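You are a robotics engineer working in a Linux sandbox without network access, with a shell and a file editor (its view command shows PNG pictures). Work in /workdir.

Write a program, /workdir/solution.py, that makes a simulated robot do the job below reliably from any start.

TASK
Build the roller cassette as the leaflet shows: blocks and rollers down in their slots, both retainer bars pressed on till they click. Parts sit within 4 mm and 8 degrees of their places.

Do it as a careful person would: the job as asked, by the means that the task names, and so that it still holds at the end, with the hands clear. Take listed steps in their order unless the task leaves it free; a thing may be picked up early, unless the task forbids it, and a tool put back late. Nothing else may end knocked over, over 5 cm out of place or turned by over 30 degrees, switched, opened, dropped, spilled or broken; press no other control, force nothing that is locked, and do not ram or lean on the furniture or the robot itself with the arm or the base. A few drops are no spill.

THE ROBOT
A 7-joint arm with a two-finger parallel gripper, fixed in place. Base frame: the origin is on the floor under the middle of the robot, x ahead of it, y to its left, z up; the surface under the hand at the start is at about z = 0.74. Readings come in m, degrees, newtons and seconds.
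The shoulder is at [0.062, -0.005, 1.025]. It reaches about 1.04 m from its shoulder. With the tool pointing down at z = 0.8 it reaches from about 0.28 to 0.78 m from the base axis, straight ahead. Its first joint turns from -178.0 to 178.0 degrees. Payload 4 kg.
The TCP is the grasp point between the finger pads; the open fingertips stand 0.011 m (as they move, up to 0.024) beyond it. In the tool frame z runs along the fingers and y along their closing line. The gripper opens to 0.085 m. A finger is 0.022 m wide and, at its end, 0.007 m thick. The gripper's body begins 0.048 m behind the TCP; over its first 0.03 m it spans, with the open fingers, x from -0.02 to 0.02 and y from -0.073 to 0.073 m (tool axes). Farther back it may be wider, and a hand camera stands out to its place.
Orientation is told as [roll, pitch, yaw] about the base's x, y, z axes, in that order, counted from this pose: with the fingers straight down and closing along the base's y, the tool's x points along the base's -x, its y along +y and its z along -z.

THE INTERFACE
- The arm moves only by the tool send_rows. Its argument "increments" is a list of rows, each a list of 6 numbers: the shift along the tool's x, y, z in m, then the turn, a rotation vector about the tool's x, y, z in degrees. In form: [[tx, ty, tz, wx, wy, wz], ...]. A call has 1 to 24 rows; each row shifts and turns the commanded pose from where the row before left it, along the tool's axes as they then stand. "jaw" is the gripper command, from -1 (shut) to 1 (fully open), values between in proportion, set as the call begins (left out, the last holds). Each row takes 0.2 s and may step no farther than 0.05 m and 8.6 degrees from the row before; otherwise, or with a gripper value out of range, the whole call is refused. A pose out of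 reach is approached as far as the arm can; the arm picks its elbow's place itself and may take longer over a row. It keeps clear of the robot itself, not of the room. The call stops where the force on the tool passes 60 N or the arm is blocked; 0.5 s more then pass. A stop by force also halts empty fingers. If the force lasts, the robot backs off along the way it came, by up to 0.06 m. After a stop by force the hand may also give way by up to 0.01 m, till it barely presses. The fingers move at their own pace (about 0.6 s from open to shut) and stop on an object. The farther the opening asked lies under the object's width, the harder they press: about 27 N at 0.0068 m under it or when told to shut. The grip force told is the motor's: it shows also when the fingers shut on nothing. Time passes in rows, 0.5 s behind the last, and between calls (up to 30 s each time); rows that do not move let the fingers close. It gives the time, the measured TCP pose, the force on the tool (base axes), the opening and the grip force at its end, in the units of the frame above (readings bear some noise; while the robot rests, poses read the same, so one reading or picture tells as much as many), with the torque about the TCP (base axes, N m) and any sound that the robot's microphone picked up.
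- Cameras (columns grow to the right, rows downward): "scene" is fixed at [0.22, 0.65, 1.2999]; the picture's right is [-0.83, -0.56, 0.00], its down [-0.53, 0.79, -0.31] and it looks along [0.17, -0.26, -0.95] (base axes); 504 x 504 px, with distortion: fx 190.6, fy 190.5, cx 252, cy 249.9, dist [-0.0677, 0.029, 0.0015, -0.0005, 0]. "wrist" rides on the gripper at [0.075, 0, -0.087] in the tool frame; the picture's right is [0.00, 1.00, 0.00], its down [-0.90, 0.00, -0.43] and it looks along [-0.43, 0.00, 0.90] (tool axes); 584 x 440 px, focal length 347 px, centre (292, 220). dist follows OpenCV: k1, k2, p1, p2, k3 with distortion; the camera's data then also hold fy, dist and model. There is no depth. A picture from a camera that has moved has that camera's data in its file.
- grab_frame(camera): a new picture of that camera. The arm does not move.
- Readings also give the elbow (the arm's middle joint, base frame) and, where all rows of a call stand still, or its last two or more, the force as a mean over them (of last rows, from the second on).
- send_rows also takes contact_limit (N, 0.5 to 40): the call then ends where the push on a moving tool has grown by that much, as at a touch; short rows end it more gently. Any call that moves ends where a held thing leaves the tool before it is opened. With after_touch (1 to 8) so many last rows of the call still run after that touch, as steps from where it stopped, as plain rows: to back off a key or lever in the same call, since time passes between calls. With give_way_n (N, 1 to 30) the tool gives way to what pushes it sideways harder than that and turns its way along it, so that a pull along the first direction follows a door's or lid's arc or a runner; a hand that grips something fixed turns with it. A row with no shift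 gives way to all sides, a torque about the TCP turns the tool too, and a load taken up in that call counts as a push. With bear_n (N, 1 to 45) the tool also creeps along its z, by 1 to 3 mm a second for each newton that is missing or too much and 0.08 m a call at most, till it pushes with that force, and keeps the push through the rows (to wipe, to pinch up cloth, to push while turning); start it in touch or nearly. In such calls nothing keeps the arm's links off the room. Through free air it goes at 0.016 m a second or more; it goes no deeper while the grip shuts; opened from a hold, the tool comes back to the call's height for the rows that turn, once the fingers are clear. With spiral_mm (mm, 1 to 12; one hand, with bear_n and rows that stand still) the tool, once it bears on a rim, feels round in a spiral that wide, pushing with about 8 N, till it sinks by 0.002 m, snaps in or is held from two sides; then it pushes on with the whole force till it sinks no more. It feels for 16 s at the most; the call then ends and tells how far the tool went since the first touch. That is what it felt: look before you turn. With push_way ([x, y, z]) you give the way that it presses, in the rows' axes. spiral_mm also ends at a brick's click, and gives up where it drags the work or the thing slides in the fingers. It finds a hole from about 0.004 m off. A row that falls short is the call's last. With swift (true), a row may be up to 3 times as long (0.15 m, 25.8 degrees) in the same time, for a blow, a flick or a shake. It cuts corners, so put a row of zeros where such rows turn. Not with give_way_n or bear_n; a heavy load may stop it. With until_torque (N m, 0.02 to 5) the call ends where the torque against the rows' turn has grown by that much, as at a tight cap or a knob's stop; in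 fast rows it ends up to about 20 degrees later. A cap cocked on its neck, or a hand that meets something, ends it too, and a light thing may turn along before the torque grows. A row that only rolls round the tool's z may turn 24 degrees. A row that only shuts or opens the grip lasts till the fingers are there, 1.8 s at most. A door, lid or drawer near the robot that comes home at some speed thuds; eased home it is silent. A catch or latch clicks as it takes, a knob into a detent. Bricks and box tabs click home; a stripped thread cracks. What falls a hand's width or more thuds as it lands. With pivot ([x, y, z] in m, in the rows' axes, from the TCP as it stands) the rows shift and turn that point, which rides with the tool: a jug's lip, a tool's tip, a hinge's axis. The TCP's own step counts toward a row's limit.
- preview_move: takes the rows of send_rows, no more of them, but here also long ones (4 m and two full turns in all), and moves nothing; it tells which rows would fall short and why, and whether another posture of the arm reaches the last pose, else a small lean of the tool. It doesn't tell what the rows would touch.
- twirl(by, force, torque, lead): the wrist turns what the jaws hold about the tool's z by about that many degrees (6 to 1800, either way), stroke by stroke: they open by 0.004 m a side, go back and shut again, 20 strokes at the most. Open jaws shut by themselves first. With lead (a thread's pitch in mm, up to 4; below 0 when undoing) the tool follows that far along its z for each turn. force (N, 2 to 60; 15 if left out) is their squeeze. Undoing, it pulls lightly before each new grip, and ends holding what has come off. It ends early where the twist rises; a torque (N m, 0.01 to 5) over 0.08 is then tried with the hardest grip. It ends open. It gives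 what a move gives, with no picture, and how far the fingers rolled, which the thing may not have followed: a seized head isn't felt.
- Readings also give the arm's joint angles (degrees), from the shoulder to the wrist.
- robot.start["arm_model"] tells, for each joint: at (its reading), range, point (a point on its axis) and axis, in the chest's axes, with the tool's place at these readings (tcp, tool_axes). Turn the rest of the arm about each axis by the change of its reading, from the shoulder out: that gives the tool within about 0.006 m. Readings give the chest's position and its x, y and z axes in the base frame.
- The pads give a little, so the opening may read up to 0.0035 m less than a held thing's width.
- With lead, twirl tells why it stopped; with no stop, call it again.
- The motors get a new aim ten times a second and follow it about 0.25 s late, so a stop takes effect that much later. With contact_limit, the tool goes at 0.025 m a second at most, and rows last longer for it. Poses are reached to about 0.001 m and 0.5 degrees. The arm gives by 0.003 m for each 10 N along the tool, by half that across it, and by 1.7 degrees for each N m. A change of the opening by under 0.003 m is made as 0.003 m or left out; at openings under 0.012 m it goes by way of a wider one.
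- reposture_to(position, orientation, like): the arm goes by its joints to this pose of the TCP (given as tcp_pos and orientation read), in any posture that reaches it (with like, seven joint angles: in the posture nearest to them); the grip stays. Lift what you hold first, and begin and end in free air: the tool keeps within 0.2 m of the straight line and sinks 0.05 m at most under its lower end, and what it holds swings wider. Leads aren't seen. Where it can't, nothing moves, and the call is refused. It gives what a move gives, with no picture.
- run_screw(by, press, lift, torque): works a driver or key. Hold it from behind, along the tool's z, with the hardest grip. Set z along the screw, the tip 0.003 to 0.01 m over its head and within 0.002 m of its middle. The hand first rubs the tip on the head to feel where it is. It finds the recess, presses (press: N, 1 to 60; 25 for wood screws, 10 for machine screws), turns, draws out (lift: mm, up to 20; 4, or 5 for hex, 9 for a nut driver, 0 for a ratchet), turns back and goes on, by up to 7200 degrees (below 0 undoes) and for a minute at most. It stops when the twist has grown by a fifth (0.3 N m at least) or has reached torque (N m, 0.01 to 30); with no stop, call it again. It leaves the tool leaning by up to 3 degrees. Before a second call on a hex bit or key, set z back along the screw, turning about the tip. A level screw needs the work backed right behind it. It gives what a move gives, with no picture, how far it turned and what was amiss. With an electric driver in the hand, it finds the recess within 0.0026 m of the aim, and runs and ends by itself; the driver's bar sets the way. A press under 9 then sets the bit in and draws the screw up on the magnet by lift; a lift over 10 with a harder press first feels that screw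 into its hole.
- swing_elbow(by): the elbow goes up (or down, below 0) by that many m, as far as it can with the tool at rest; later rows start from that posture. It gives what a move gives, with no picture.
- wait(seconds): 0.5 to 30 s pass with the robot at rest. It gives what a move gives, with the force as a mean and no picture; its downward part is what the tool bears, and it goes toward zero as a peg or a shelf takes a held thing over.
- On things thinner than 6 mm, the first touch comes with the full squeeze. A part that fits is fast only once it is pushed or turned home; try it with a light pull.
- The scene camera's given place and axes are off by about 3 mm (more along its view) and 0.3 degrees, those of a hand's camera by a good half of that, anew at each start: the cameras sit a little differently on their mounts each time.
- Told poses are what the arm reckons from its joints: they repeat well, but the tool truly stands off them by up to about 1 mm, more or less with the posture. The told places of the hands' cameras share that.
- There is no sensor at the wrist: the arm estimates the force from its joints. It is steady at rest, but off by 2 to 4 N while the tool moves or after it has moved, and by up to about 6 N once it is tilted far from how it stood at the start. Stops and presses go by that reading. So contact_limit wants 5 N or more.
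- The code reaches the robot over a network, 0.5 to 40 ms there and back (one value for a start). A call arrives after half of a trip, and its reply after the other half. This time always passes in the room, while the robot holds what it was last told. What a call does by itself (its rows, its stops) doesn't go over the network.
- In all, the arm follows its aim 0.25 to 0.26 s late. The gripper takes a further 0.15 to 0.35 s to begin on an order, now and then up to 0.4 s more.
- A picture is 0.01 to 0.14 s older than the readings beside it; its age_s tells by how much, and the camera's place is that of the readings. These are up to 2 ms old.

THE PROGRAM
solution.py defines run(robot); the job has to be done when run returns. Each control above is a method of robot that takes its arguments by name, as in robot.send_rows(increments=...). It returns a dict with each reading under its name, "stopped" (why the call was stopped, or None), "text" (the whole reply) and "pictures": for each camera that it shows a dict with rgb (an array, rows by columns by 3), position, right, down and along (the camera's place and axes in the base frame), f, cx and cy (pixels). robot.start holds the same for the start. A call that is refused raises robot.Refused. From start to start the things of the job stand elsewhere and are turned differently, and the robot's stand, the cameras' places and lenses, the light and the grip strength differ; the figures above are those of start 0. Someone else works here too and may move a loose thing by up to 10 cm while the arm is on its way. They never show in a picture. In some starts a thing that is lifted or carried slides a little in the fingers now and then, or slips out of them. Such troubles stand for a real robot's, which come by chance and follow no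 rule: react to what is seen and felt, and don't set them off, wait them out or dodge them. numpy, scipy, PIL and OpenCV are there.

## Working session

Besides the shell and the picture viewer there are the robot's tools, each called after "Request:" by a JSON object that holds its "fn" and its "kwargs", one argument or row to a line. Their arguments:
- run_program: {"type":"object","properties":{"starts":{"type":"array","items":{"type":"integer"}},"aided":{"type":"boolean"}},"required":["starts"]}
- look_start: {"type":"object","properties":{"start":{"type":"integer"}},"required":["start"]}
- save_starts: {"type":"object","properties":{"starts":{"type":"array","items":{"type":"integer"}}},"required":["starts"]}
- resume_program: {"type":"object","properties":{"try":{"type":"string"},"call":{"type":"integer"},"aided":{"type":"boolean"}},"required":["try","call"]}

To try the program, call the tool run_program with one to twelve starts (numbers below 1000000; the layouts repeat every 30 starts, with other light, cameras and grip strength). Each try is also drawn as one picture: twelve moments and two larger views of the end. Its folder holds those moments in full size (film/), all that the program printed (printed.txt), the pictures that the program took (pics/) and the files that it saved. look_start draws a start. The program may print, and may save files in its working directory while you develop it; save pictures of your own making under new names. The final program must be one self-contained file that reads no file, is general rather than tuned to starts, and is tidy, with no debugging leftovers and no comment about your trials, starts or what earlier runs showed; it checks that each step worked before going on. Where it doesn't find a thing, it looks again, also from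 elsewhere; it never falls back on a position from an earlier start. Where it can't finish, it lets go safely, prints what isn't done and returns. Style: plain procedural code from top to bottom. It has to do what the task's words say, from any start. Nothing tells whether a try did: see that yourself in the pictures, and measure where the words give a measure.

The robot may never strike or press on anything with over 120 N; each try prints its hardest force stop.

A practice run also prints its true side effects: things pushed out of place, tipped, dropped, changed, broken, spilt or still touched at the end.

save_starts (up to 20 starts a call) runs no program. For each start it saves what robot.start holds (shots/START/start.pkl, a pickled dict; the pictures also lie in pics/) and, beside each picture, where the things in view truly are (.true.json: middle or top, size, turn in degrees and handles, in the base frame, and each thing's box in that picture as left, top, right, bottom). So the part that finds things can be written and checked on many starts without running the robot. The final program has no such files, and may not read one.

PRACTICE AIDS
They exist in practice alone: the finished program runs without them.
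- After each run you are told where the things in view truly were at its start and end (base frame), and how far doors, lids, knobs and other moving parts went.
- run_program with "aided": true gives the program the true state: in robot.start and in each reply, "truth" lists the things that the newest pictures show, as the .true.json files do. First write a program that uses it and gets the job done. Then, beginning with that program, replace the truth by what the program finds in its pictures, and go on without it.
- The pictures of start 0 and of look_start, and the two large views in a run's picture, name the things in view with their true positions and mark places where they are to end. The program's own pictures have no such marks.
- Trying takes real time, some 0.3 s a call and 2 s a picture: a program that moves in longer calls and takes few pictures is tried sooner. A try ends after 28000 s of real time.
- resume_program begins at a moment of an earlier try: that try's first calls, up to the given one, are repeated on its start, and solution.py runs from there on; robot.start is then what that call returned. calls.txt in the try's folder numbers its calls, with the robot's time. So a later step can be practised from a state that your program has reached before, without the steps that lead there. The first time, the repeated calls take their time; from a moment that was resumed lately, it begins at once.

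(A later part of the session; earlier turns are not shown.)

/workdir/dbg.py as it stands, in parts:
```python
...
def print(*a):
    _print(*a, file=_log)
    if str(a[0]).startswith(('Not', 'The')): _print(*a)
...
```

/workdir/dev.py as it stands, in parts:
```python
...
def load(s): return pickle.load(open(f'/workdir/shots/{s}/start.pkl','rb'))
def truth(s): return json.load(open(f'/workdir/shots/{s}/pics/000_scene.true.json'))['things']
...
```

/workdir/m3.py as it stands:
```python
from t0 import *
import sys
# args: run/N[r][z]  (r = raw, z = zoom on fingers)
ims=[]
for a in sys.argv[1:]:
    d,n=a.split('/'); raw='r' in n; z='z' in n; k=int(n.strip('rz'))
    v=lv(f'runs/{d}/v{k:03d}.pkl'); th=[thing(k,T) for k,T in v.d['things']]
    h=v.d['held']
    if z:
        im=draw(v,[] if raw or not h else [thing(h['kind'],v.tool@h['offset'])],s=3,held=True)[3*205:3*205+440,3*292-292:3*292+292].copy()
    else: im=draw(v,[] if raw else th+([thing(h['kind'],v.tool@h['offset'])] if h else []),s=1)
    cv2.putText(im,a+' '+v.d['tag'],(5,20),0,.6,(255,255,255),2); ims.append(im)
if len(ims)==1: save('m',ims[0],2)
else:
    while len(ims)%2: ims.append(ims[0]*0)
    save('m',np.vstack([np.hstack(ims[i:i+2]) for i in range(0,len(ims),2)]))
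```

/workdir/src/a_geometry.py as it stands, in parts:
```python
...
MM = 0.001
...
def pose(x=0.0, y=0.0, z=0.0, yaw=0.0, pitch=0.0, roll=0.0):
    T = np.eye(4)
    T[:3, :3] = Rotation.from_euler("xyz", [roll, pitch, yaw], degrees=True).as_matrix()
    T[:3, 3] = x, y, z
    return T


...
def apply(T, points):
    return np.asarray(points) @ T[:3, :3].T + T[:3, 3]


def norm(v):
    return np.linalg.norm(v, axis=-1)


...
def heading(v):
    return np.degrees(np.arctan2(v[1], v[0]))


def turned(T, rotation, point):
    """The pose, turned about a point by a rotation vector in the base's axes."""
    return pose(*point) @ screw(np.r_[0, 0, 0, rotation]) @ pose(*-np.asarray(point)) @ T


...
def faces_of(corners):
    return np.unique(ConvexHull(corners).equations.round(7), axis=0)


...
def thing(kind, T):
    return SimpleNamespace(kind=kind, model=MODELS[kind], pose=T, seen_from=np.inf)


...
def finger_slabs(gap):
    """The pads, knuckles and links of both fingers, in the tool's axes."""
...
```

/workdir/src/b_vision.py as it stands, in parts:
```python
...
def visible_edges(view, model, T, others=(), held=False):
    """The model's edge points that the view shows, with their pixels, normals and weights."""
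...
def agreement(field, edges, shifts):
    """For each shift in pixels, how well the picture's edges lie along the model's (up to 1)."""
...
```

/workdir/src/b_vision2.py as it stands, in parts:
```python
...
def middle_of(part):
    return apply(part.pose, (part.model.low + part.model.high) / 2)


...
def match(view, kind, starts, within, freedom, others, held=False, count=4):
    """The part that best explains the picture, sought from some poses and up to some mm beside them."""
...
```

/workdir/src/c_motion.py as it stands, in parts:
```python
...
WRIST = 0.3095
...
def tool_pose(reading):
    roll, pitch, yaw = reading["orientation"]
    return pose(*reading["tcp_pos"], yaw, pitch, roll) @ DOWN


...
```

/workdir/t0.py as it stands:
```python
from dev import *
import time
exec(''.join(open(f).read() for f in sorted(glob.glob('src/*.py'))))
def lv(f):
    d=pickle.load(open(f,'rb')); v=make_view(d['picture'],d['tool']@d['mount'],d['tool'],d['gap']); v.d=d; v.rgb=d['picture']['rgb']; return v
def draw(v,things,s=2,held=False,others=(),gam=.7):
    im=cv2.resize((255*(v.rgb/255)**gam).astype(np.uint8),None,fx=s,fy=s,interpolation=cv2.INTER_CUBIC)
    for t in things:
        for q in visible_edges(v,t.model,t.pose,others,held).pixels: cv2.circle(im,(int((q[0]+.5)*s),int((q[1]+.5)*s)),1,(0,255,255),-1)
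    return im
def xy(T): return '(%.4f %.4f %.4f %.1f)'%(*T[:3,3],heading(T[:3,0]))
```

View /workdir/tmp/m.png

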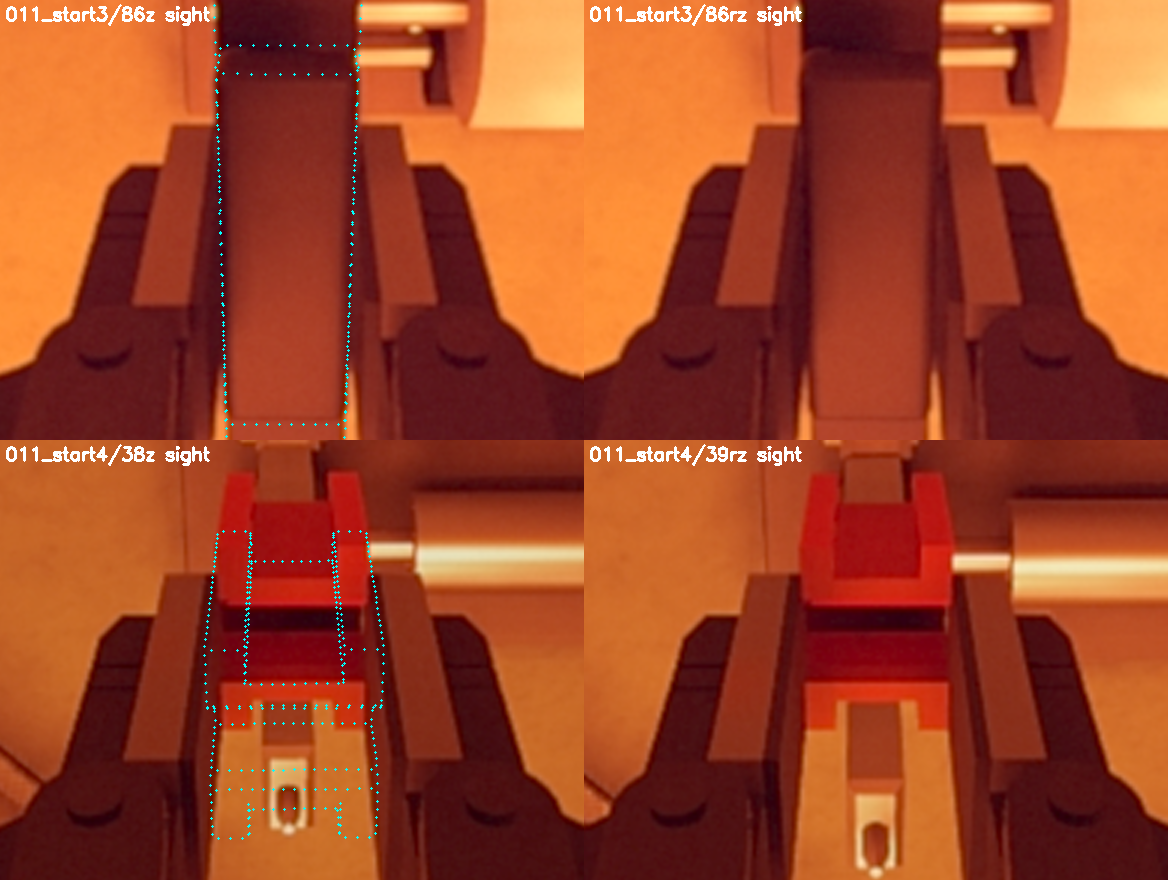

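```bash
cd /workdir; cat > t11.py <<'E'
from t0 import *
import sys
def balanced(view, model, T, others, held=True):
    e=visible_edges(view,model,T,others,held); out=[]
    for g in (abs(e.normals[:,0])>.707, abs(e.normals[:,0])<=.707):
        s=SimpleNamespace(pixels=e.pixels[g],normals=e.normals[g],weights=e.weights[g]); out.append(agreement(view.field,s,[[0,0]])[0])
    return out
for f in sorted(glob.glob('runs/011*/v*.pkl')):
    d=pickle.load(open(f,'rb'))
    if d['tag']!='sight' or d['held']['kind']!=sys.argv[1]: continue
    v=lv(f); h=d['held']; part=thing(h['kind'],v.tool@h['offset'])
    fingers = SimpleNamespace(pose=v.tool, model=SimpleNamespace(solids=[faces_of(s) for s in finger_slabs(h['width'])]))
    at=abs(h['offset'][:3,:3].T); fr=np.r_[at@[.4,.4,.6],at@[.4,1,.6]]
    res=[]
    for sink in range(-8,21,2):
        best=None
        for sw in (-9,-6,-3,0,3,6,9):
            T=pose(z=-sink*MM)@turned(part.pose,sw*v.tool[:3,1],middle_of(part))
            o=match(v,part.kind,[T],0,fr,[fingers],True); b=balanced(v,part.model,o.pose,[fingers])
            res.append((sink,sw,o.quality,*b,np.mean(b)))
    res=np.array(res); near=(abs(res[:,0])<=2)&(abs(res[:,1])<=3); far=(abs(res[:,0])>4)|(abs(res[:,1])>6)
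    a=res[near][res[near,5].argmax()]; b=res[far][res[far,5].argmax()]
    print(f[9:-4],'near',a.round(2),'far',b.round(2),'plain %.2f %.2f'%(res[near,2].max(),res[far,2].max()))
E
time python t11.py "retainer bar"
```

```text
start1/v058 near [ 2.   -3.    0.67  0.74  0.43  0.58] far [6.   3.   0.52 0.6  0.29 0.44] plain 0.67 0.54
start1/v059 near [ 0.   -3.    0.66  0.73  0.41  0.57] far [-6.   -6.    0.54  0.66  0.17  0.42] plain 0.66 0.54
start1/v062 near [ 2.   -3.    0.55  0.6   0.4   0.5 ] far [8.   9.   0.57 0.72 0.13 0.42] plain 0.55 0.57
start1/v063 near [ 2.   -3.    0.58  0.65  0.37  0.51] far [ 2.   -9.    0.49  0.56  0.3   0.43] plain 0.58 0.57
start10/v058 near [ 2.   -3.    0.69  0.76  0.47  0.61] far [6.   0.   0.57 0.67 0.24 0.45] plain 0.69 0.57
start10/v059 near [2.   0.   0.69 0.75 0.46 0.61] far [-2.   -9.    0.57  0.67  0.23  0.45] plain 0.69 0.57
start10/v062 near [0.   0.   0.71 0.75 0.56 0.66] far [ 6.   -3.    0.59  0.65  0.4   0.52] plain 0.71 0.59
start10/v063 near [0.   0.   0.73 0.78 0.58 0.68] far [-6.   -9.    0.58  0.63  0.44  0.53] plain 0.73 0.61
start11/v058 near [ 2.   -3.    0.6   0.66  0.42  0.54] far [6.   6.   0.55 0.7  0.11 0.41] plain 0.60 0.56
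start11/v059 near [ 2.   -3.    0.55  0.6   0.38  0.49] far [4.   9.   0.51 0.62 0.16 0.39] plain 0.55 0.52
start11/v064 near [0.   0.   0.67 0.71 0.54 0.62] far [ 8.   -9.    0.59  0.67  0.32  0.5 ] plain 0.67 0.62
start11/v065 near [ 0.   -3.    0.67  0.71  0.53  0.62] far [ 8.   -9.    0.59  0.67  0.37  0.52] plain 0.67 0.61
start2/v060 near [2.   0.   0.72 0.78 0.57 0.67] far [ 6.   -3.    0.54  0.57  0.44  0.5 ] plain 0.72 0.57
start2/v061 near [ 0.   -3.    0.74  0.79  0.6   0.69] far [-6.   -9.    0.57  0.63  0.4   0.52] plain 0.74 0.57
start2/v064 near [ 0.   -3.    0.7   0.78  0.47  0.62] far [-6.   -3.    0.53  0.6   0.34  0.47] plain 0.70 0.56
start2/v065 near [ 0.   -3.    0.74  0.8   0.57  0.69] far [-6.    6.    0.54  0.6   0.38  0.49] plain 0.74 0.58
start3/v082 near [0.   0.   0.63 0.66 0.54 0.6 ] far [14.    9.    0.63  0.77  0.17  0.47] plain 0.63 0.64
start3/v083 near [0.   0.   0.64 0.68 0.52 0.6 ] far [12.    9.    0.63  0.77  0.19  0.48] plain 0.64 0.63
start3/v086 near [ 0.   -3.    0.62  0.65  0.53  0.59] far [12.    6.    0.67  0.8   0.22  0.51] plain 0.63 0.67
start3/v087 near [0.   0.   0.65 0.79 0.23 0.51] far [-8.   -9.    0.68  0.75  0.45  0.6 ] plain 0.66 0.68
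start9/v086 near [0.   0.   0.65 0.67 0.58 0.63] far [4.   9.   0.47 0.53 0.3  0.42] plain 0.65 0.52
start9/v087 near [0.   0.   0.62 0.64 0.56 0.6 ] far [-8.   -9.    0.42  0.44  0.39  0.41] plain 0.62 0.51
start9/v091 near [2.   3.   0.67 0.71 0.54 0.63] far [-6.   -9.    0.53  0.63  0.22  0.43] plain 0.67 0.54
start9/v092 near [0.   0.   0.68 0.73 0.54 0.63] far [-2.   -9.    0.55  0.63  0.25  0.44] plain 0.68 0.55
real	1m2.341s
user	1m1.607s
sys	0m0.328s
```

```bash
cd /workdir; python - <<'E'
from t0 import *
for s in range(30):
    t=truth(s); fr=[x for x in t if 'frame' in x['name']]
    if s==0: print(t[0])
    if not fr: continue
    c=np.array(fr[0]['centre'][:2])
    P=np.array([x['centre'][:2] for x in t if 'block' in x['name'] or 'bar' in x['name']])
    print(s,len(P),'far %.2f'%norm(P-c).max(),'rmin %.2f rmax %.2f'%(norm(P).min(),norm(P).max()),end=' | ')
E
grep -n -B3 "NEW retainer bar (-0" runs/011_start2/log.txt | head; python m3.py 011_start2/1 011_start2/2 011_start9/42 011_start7/56
```

```text
{'name': 'cassette frame', 'centre': [0.376, 0.475, 0.787], 'size': [0.22, 0.12, 0.095], 'yaw': -176.0, 'tilt': 0, 'foot_top_z': [0.74, 0.835], 'box': [204, 198, 283, 269]}
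0 10 far 0.44 rmin 0.45 rmax 0.85 | 1 10 far 0.43 rmin 0.41 rmax 0.76 | 2 10 far 0.48 rmin 0.36 rmax 0.75 | 3 10 far 0.33 rmin 0.41 rmax 0.78 | 4 10 far 0.45 rmin 0.44 rmax 0.80 | 5 10 far 0.46 rmin 0.52 rmax 0.82 | 6 10 far 0.45 rmin 0.46 rmax 0.71 | 7 10 far 0.50 rmin 0.40 rmax 0.79 | 8 10 far 0.53 rmin 0.58 rmax 0.84 | 9 10 far 0.47 rmin 0.46 rmax 0.80 | 10 10 far 0.38 rmin 0.45 rmax 0.75 | 11 10 far 0.46 rmin 0.46 rmax 0.75 | 12 10 far 0.42 rmin 0.38 rmax 0.72 | 13 10 far 0.58 rmin 0.40 rmax 0.85 | 14 10 far 0.39 rmin 0.41 rmax 0.78 | 15 10 far 0.34 rmin 0.39 rmax 0.82 | 16 10 far 0.44 rmin 0.43 rmax 0.78 | 17 10 far 0.58 rmin 0.52 rmax 0.80 | 18 10 far 0.50 rmin 0.40 rmax 0.62 | 19 10 far 0.49 rmin 0.48 rmax 0.83 | 20 10 far 0.44 rmin 0.46 rmax 0.69 | 21 10 far 0.39 rmin 0.44 rmax 0.71 | 22 10 far 0.47 rmin 0.58 rmax 0.78 | 23 10 far 0.44 rmin 0.40 rmax 0.77 | 24 10 far 0.47 rmin 0.40 rmax 0.79 | 25 10 far 0.35 rmin 0.46 rmax 0.84 | 26 10 far 0.46 rmin 0.37 rmax 0.78 | 27 10 far 0.41 rmin 0.48 rmax 0.79 | 28 10 far 0.42 rmin 0.44 rmax 0.79 | 29 10 far 0.40 rmin 0.44 rmax 0.78 | 2-  look v002 survey t=16
3-  look v003 survey t=20
4-  look v004 survey t=24
5:    NEW retainer bar (-0.0031 0.3979 0.7385 y44.9) up1.0 q0.56
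```

View /workdir/tmp/m.png

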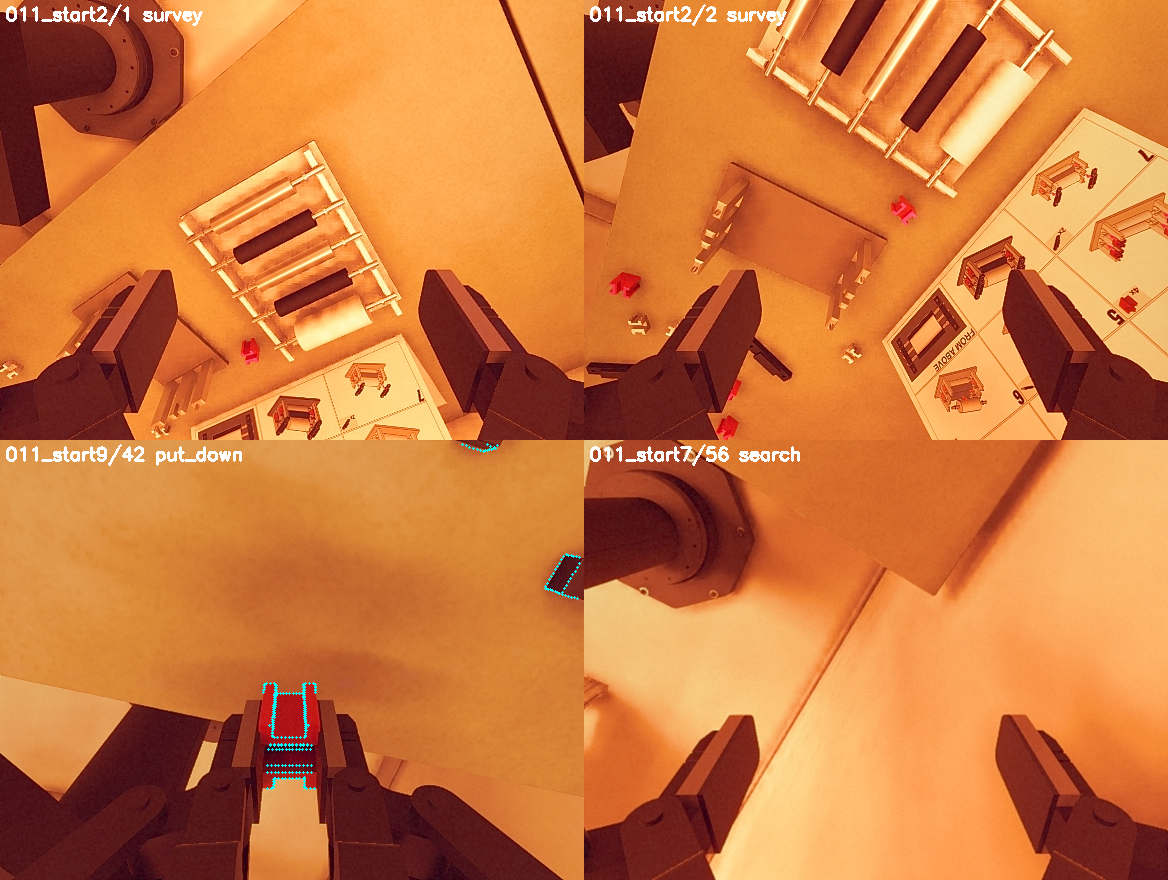

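```bash
cd /workdir; python - <<'E'
from t0 import *
np.set_printoptions(precision=3,suppress=True)
d=load(0); m=d['arm_model']
for k,v in m.items(): print(k,np.array(v))
for s in range(0,30,3):
    d=load(s); m=d['arm_model']; P=np.array(m['point'])+d['chest position']; T=tool_pose(d)
    S=np.array([P[0,0],P[0,1],P[1,2]]); E=np.array(d['elbow']); W=apply(T,[0,0,-WRIST])
    a,b=norm(E-S),norm(W-E)
    r=W-S; dd=norm(r); side=np.cross([0,0,1],r); side/=norm(side)
    g=np.degrees(np.arccos((b*b+dd*dd-a*a)/(2*b*dd))); f=Rotation.from_rotvec(g*side,degrees=True).apply(r/dd)
    h=np.cross(f,T[:3,2]); bend=np.degrees(np.arccos(f@T[:3,2]))
    print(s,'a %.4f b %.4f'%(a,b),'bend %.1f'%bend,'tw %.1f'%heading([-h@T[:3,1],-h@T[:3,0]]),d['joint angles'])
E
```

```text
at [ 24.55  14.66 -18.04  82.63   4.54  83.41 137.46]
range [[-175.  175.]
 [-126.  126.]
 [-175.  175.]
 [   2.  145.]
 [-175.  175.]
 [-117.  117.]
 [-175.  175.]]
point [[ 0.06   0.    -0.128]
 [ 0.062 -0.005  0.   ]
 [ 0.113  0.011  0.203]
 [ 0.158  0.038  0.408]
 [ 0.306  0.183  0.384]
 [ 0.383  0.254  0.372]
 [ 0.383  0.254  0.205]]
axis [[ 0.     0.     1.   ]
 [-0.415  0.91   0.   ]
 [-0.23  -0.105 -0.968]
 [-0.667  0.741  0.078]
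 [-0.732 -0.672  0.114]
 [-0.676  0.737 -0.   ]
 [-0.001  0.     1.   ]]
slides [False False False False False False False]
tcp [0.383 0.254 0.063]
tool_axes [[-1.    -0.    -0.001]
 [-0.     1.     0.   ]
 [ 0.001  0.    -1.   ]]
0 a 0.4202 b 0.3150 bend 83.3 tw -141.8 [24.5, 14.7, -18.0, 82.6, 4.5, 83.4, 137.5]
3 a 0.4207 b 0.3142 bend 85.0 tw -164.8 [-29.6, 24.8, -69.5, 81.3, 23.1, 89.5, 141.9]
6 a 0.4213 b 0.3142 bend 81.3 tw -122.7 [56.0, 14.6, -1.3, 84.0, 0.3, 81.4, 122.6]
9 a 0.4212 b 0.3141 bend 74.8 tw -105.7 [74.4, 25.5, 0.2, 79.6, -0.1, 74.9, 105.8]
12 a 0.4203 b 0.3145 bend 72.3 tw -112.3 [65.1, 18.7, -3.3, 89.1, 1.1, 72.2, 111.4]
15 a 0.4203 b 0.3141 bend 75.8 tw -154.8 [-1.8, 24.1, -40.6, 83.9, 15.8, 77.7, 140.4]
18 a 0.4210 b 0.3146 bend 72.9 tw 169.3 [14.7, 29.1, 41.0, 82.4, -19.1, 75.7, -152.4]
21 a 0.4209 b 0.3151 bend 76.6 tw -105.8 [74.3, 18.5, 0.4, 84.8, -0.1, 76.7, 106.0]
24 a 0.4207 b 0.3143 bend 81.1 tw -95.7 [83.6, 7.5, -0.6, 91.4, 0.0, 81.1, 95.8]
27 a 0.4211 b 0.3144 bend 85.5 tw -128.4 [51.0, 14.7, -0.6, 79.7, 0.1, 85.6, 128.5]
```

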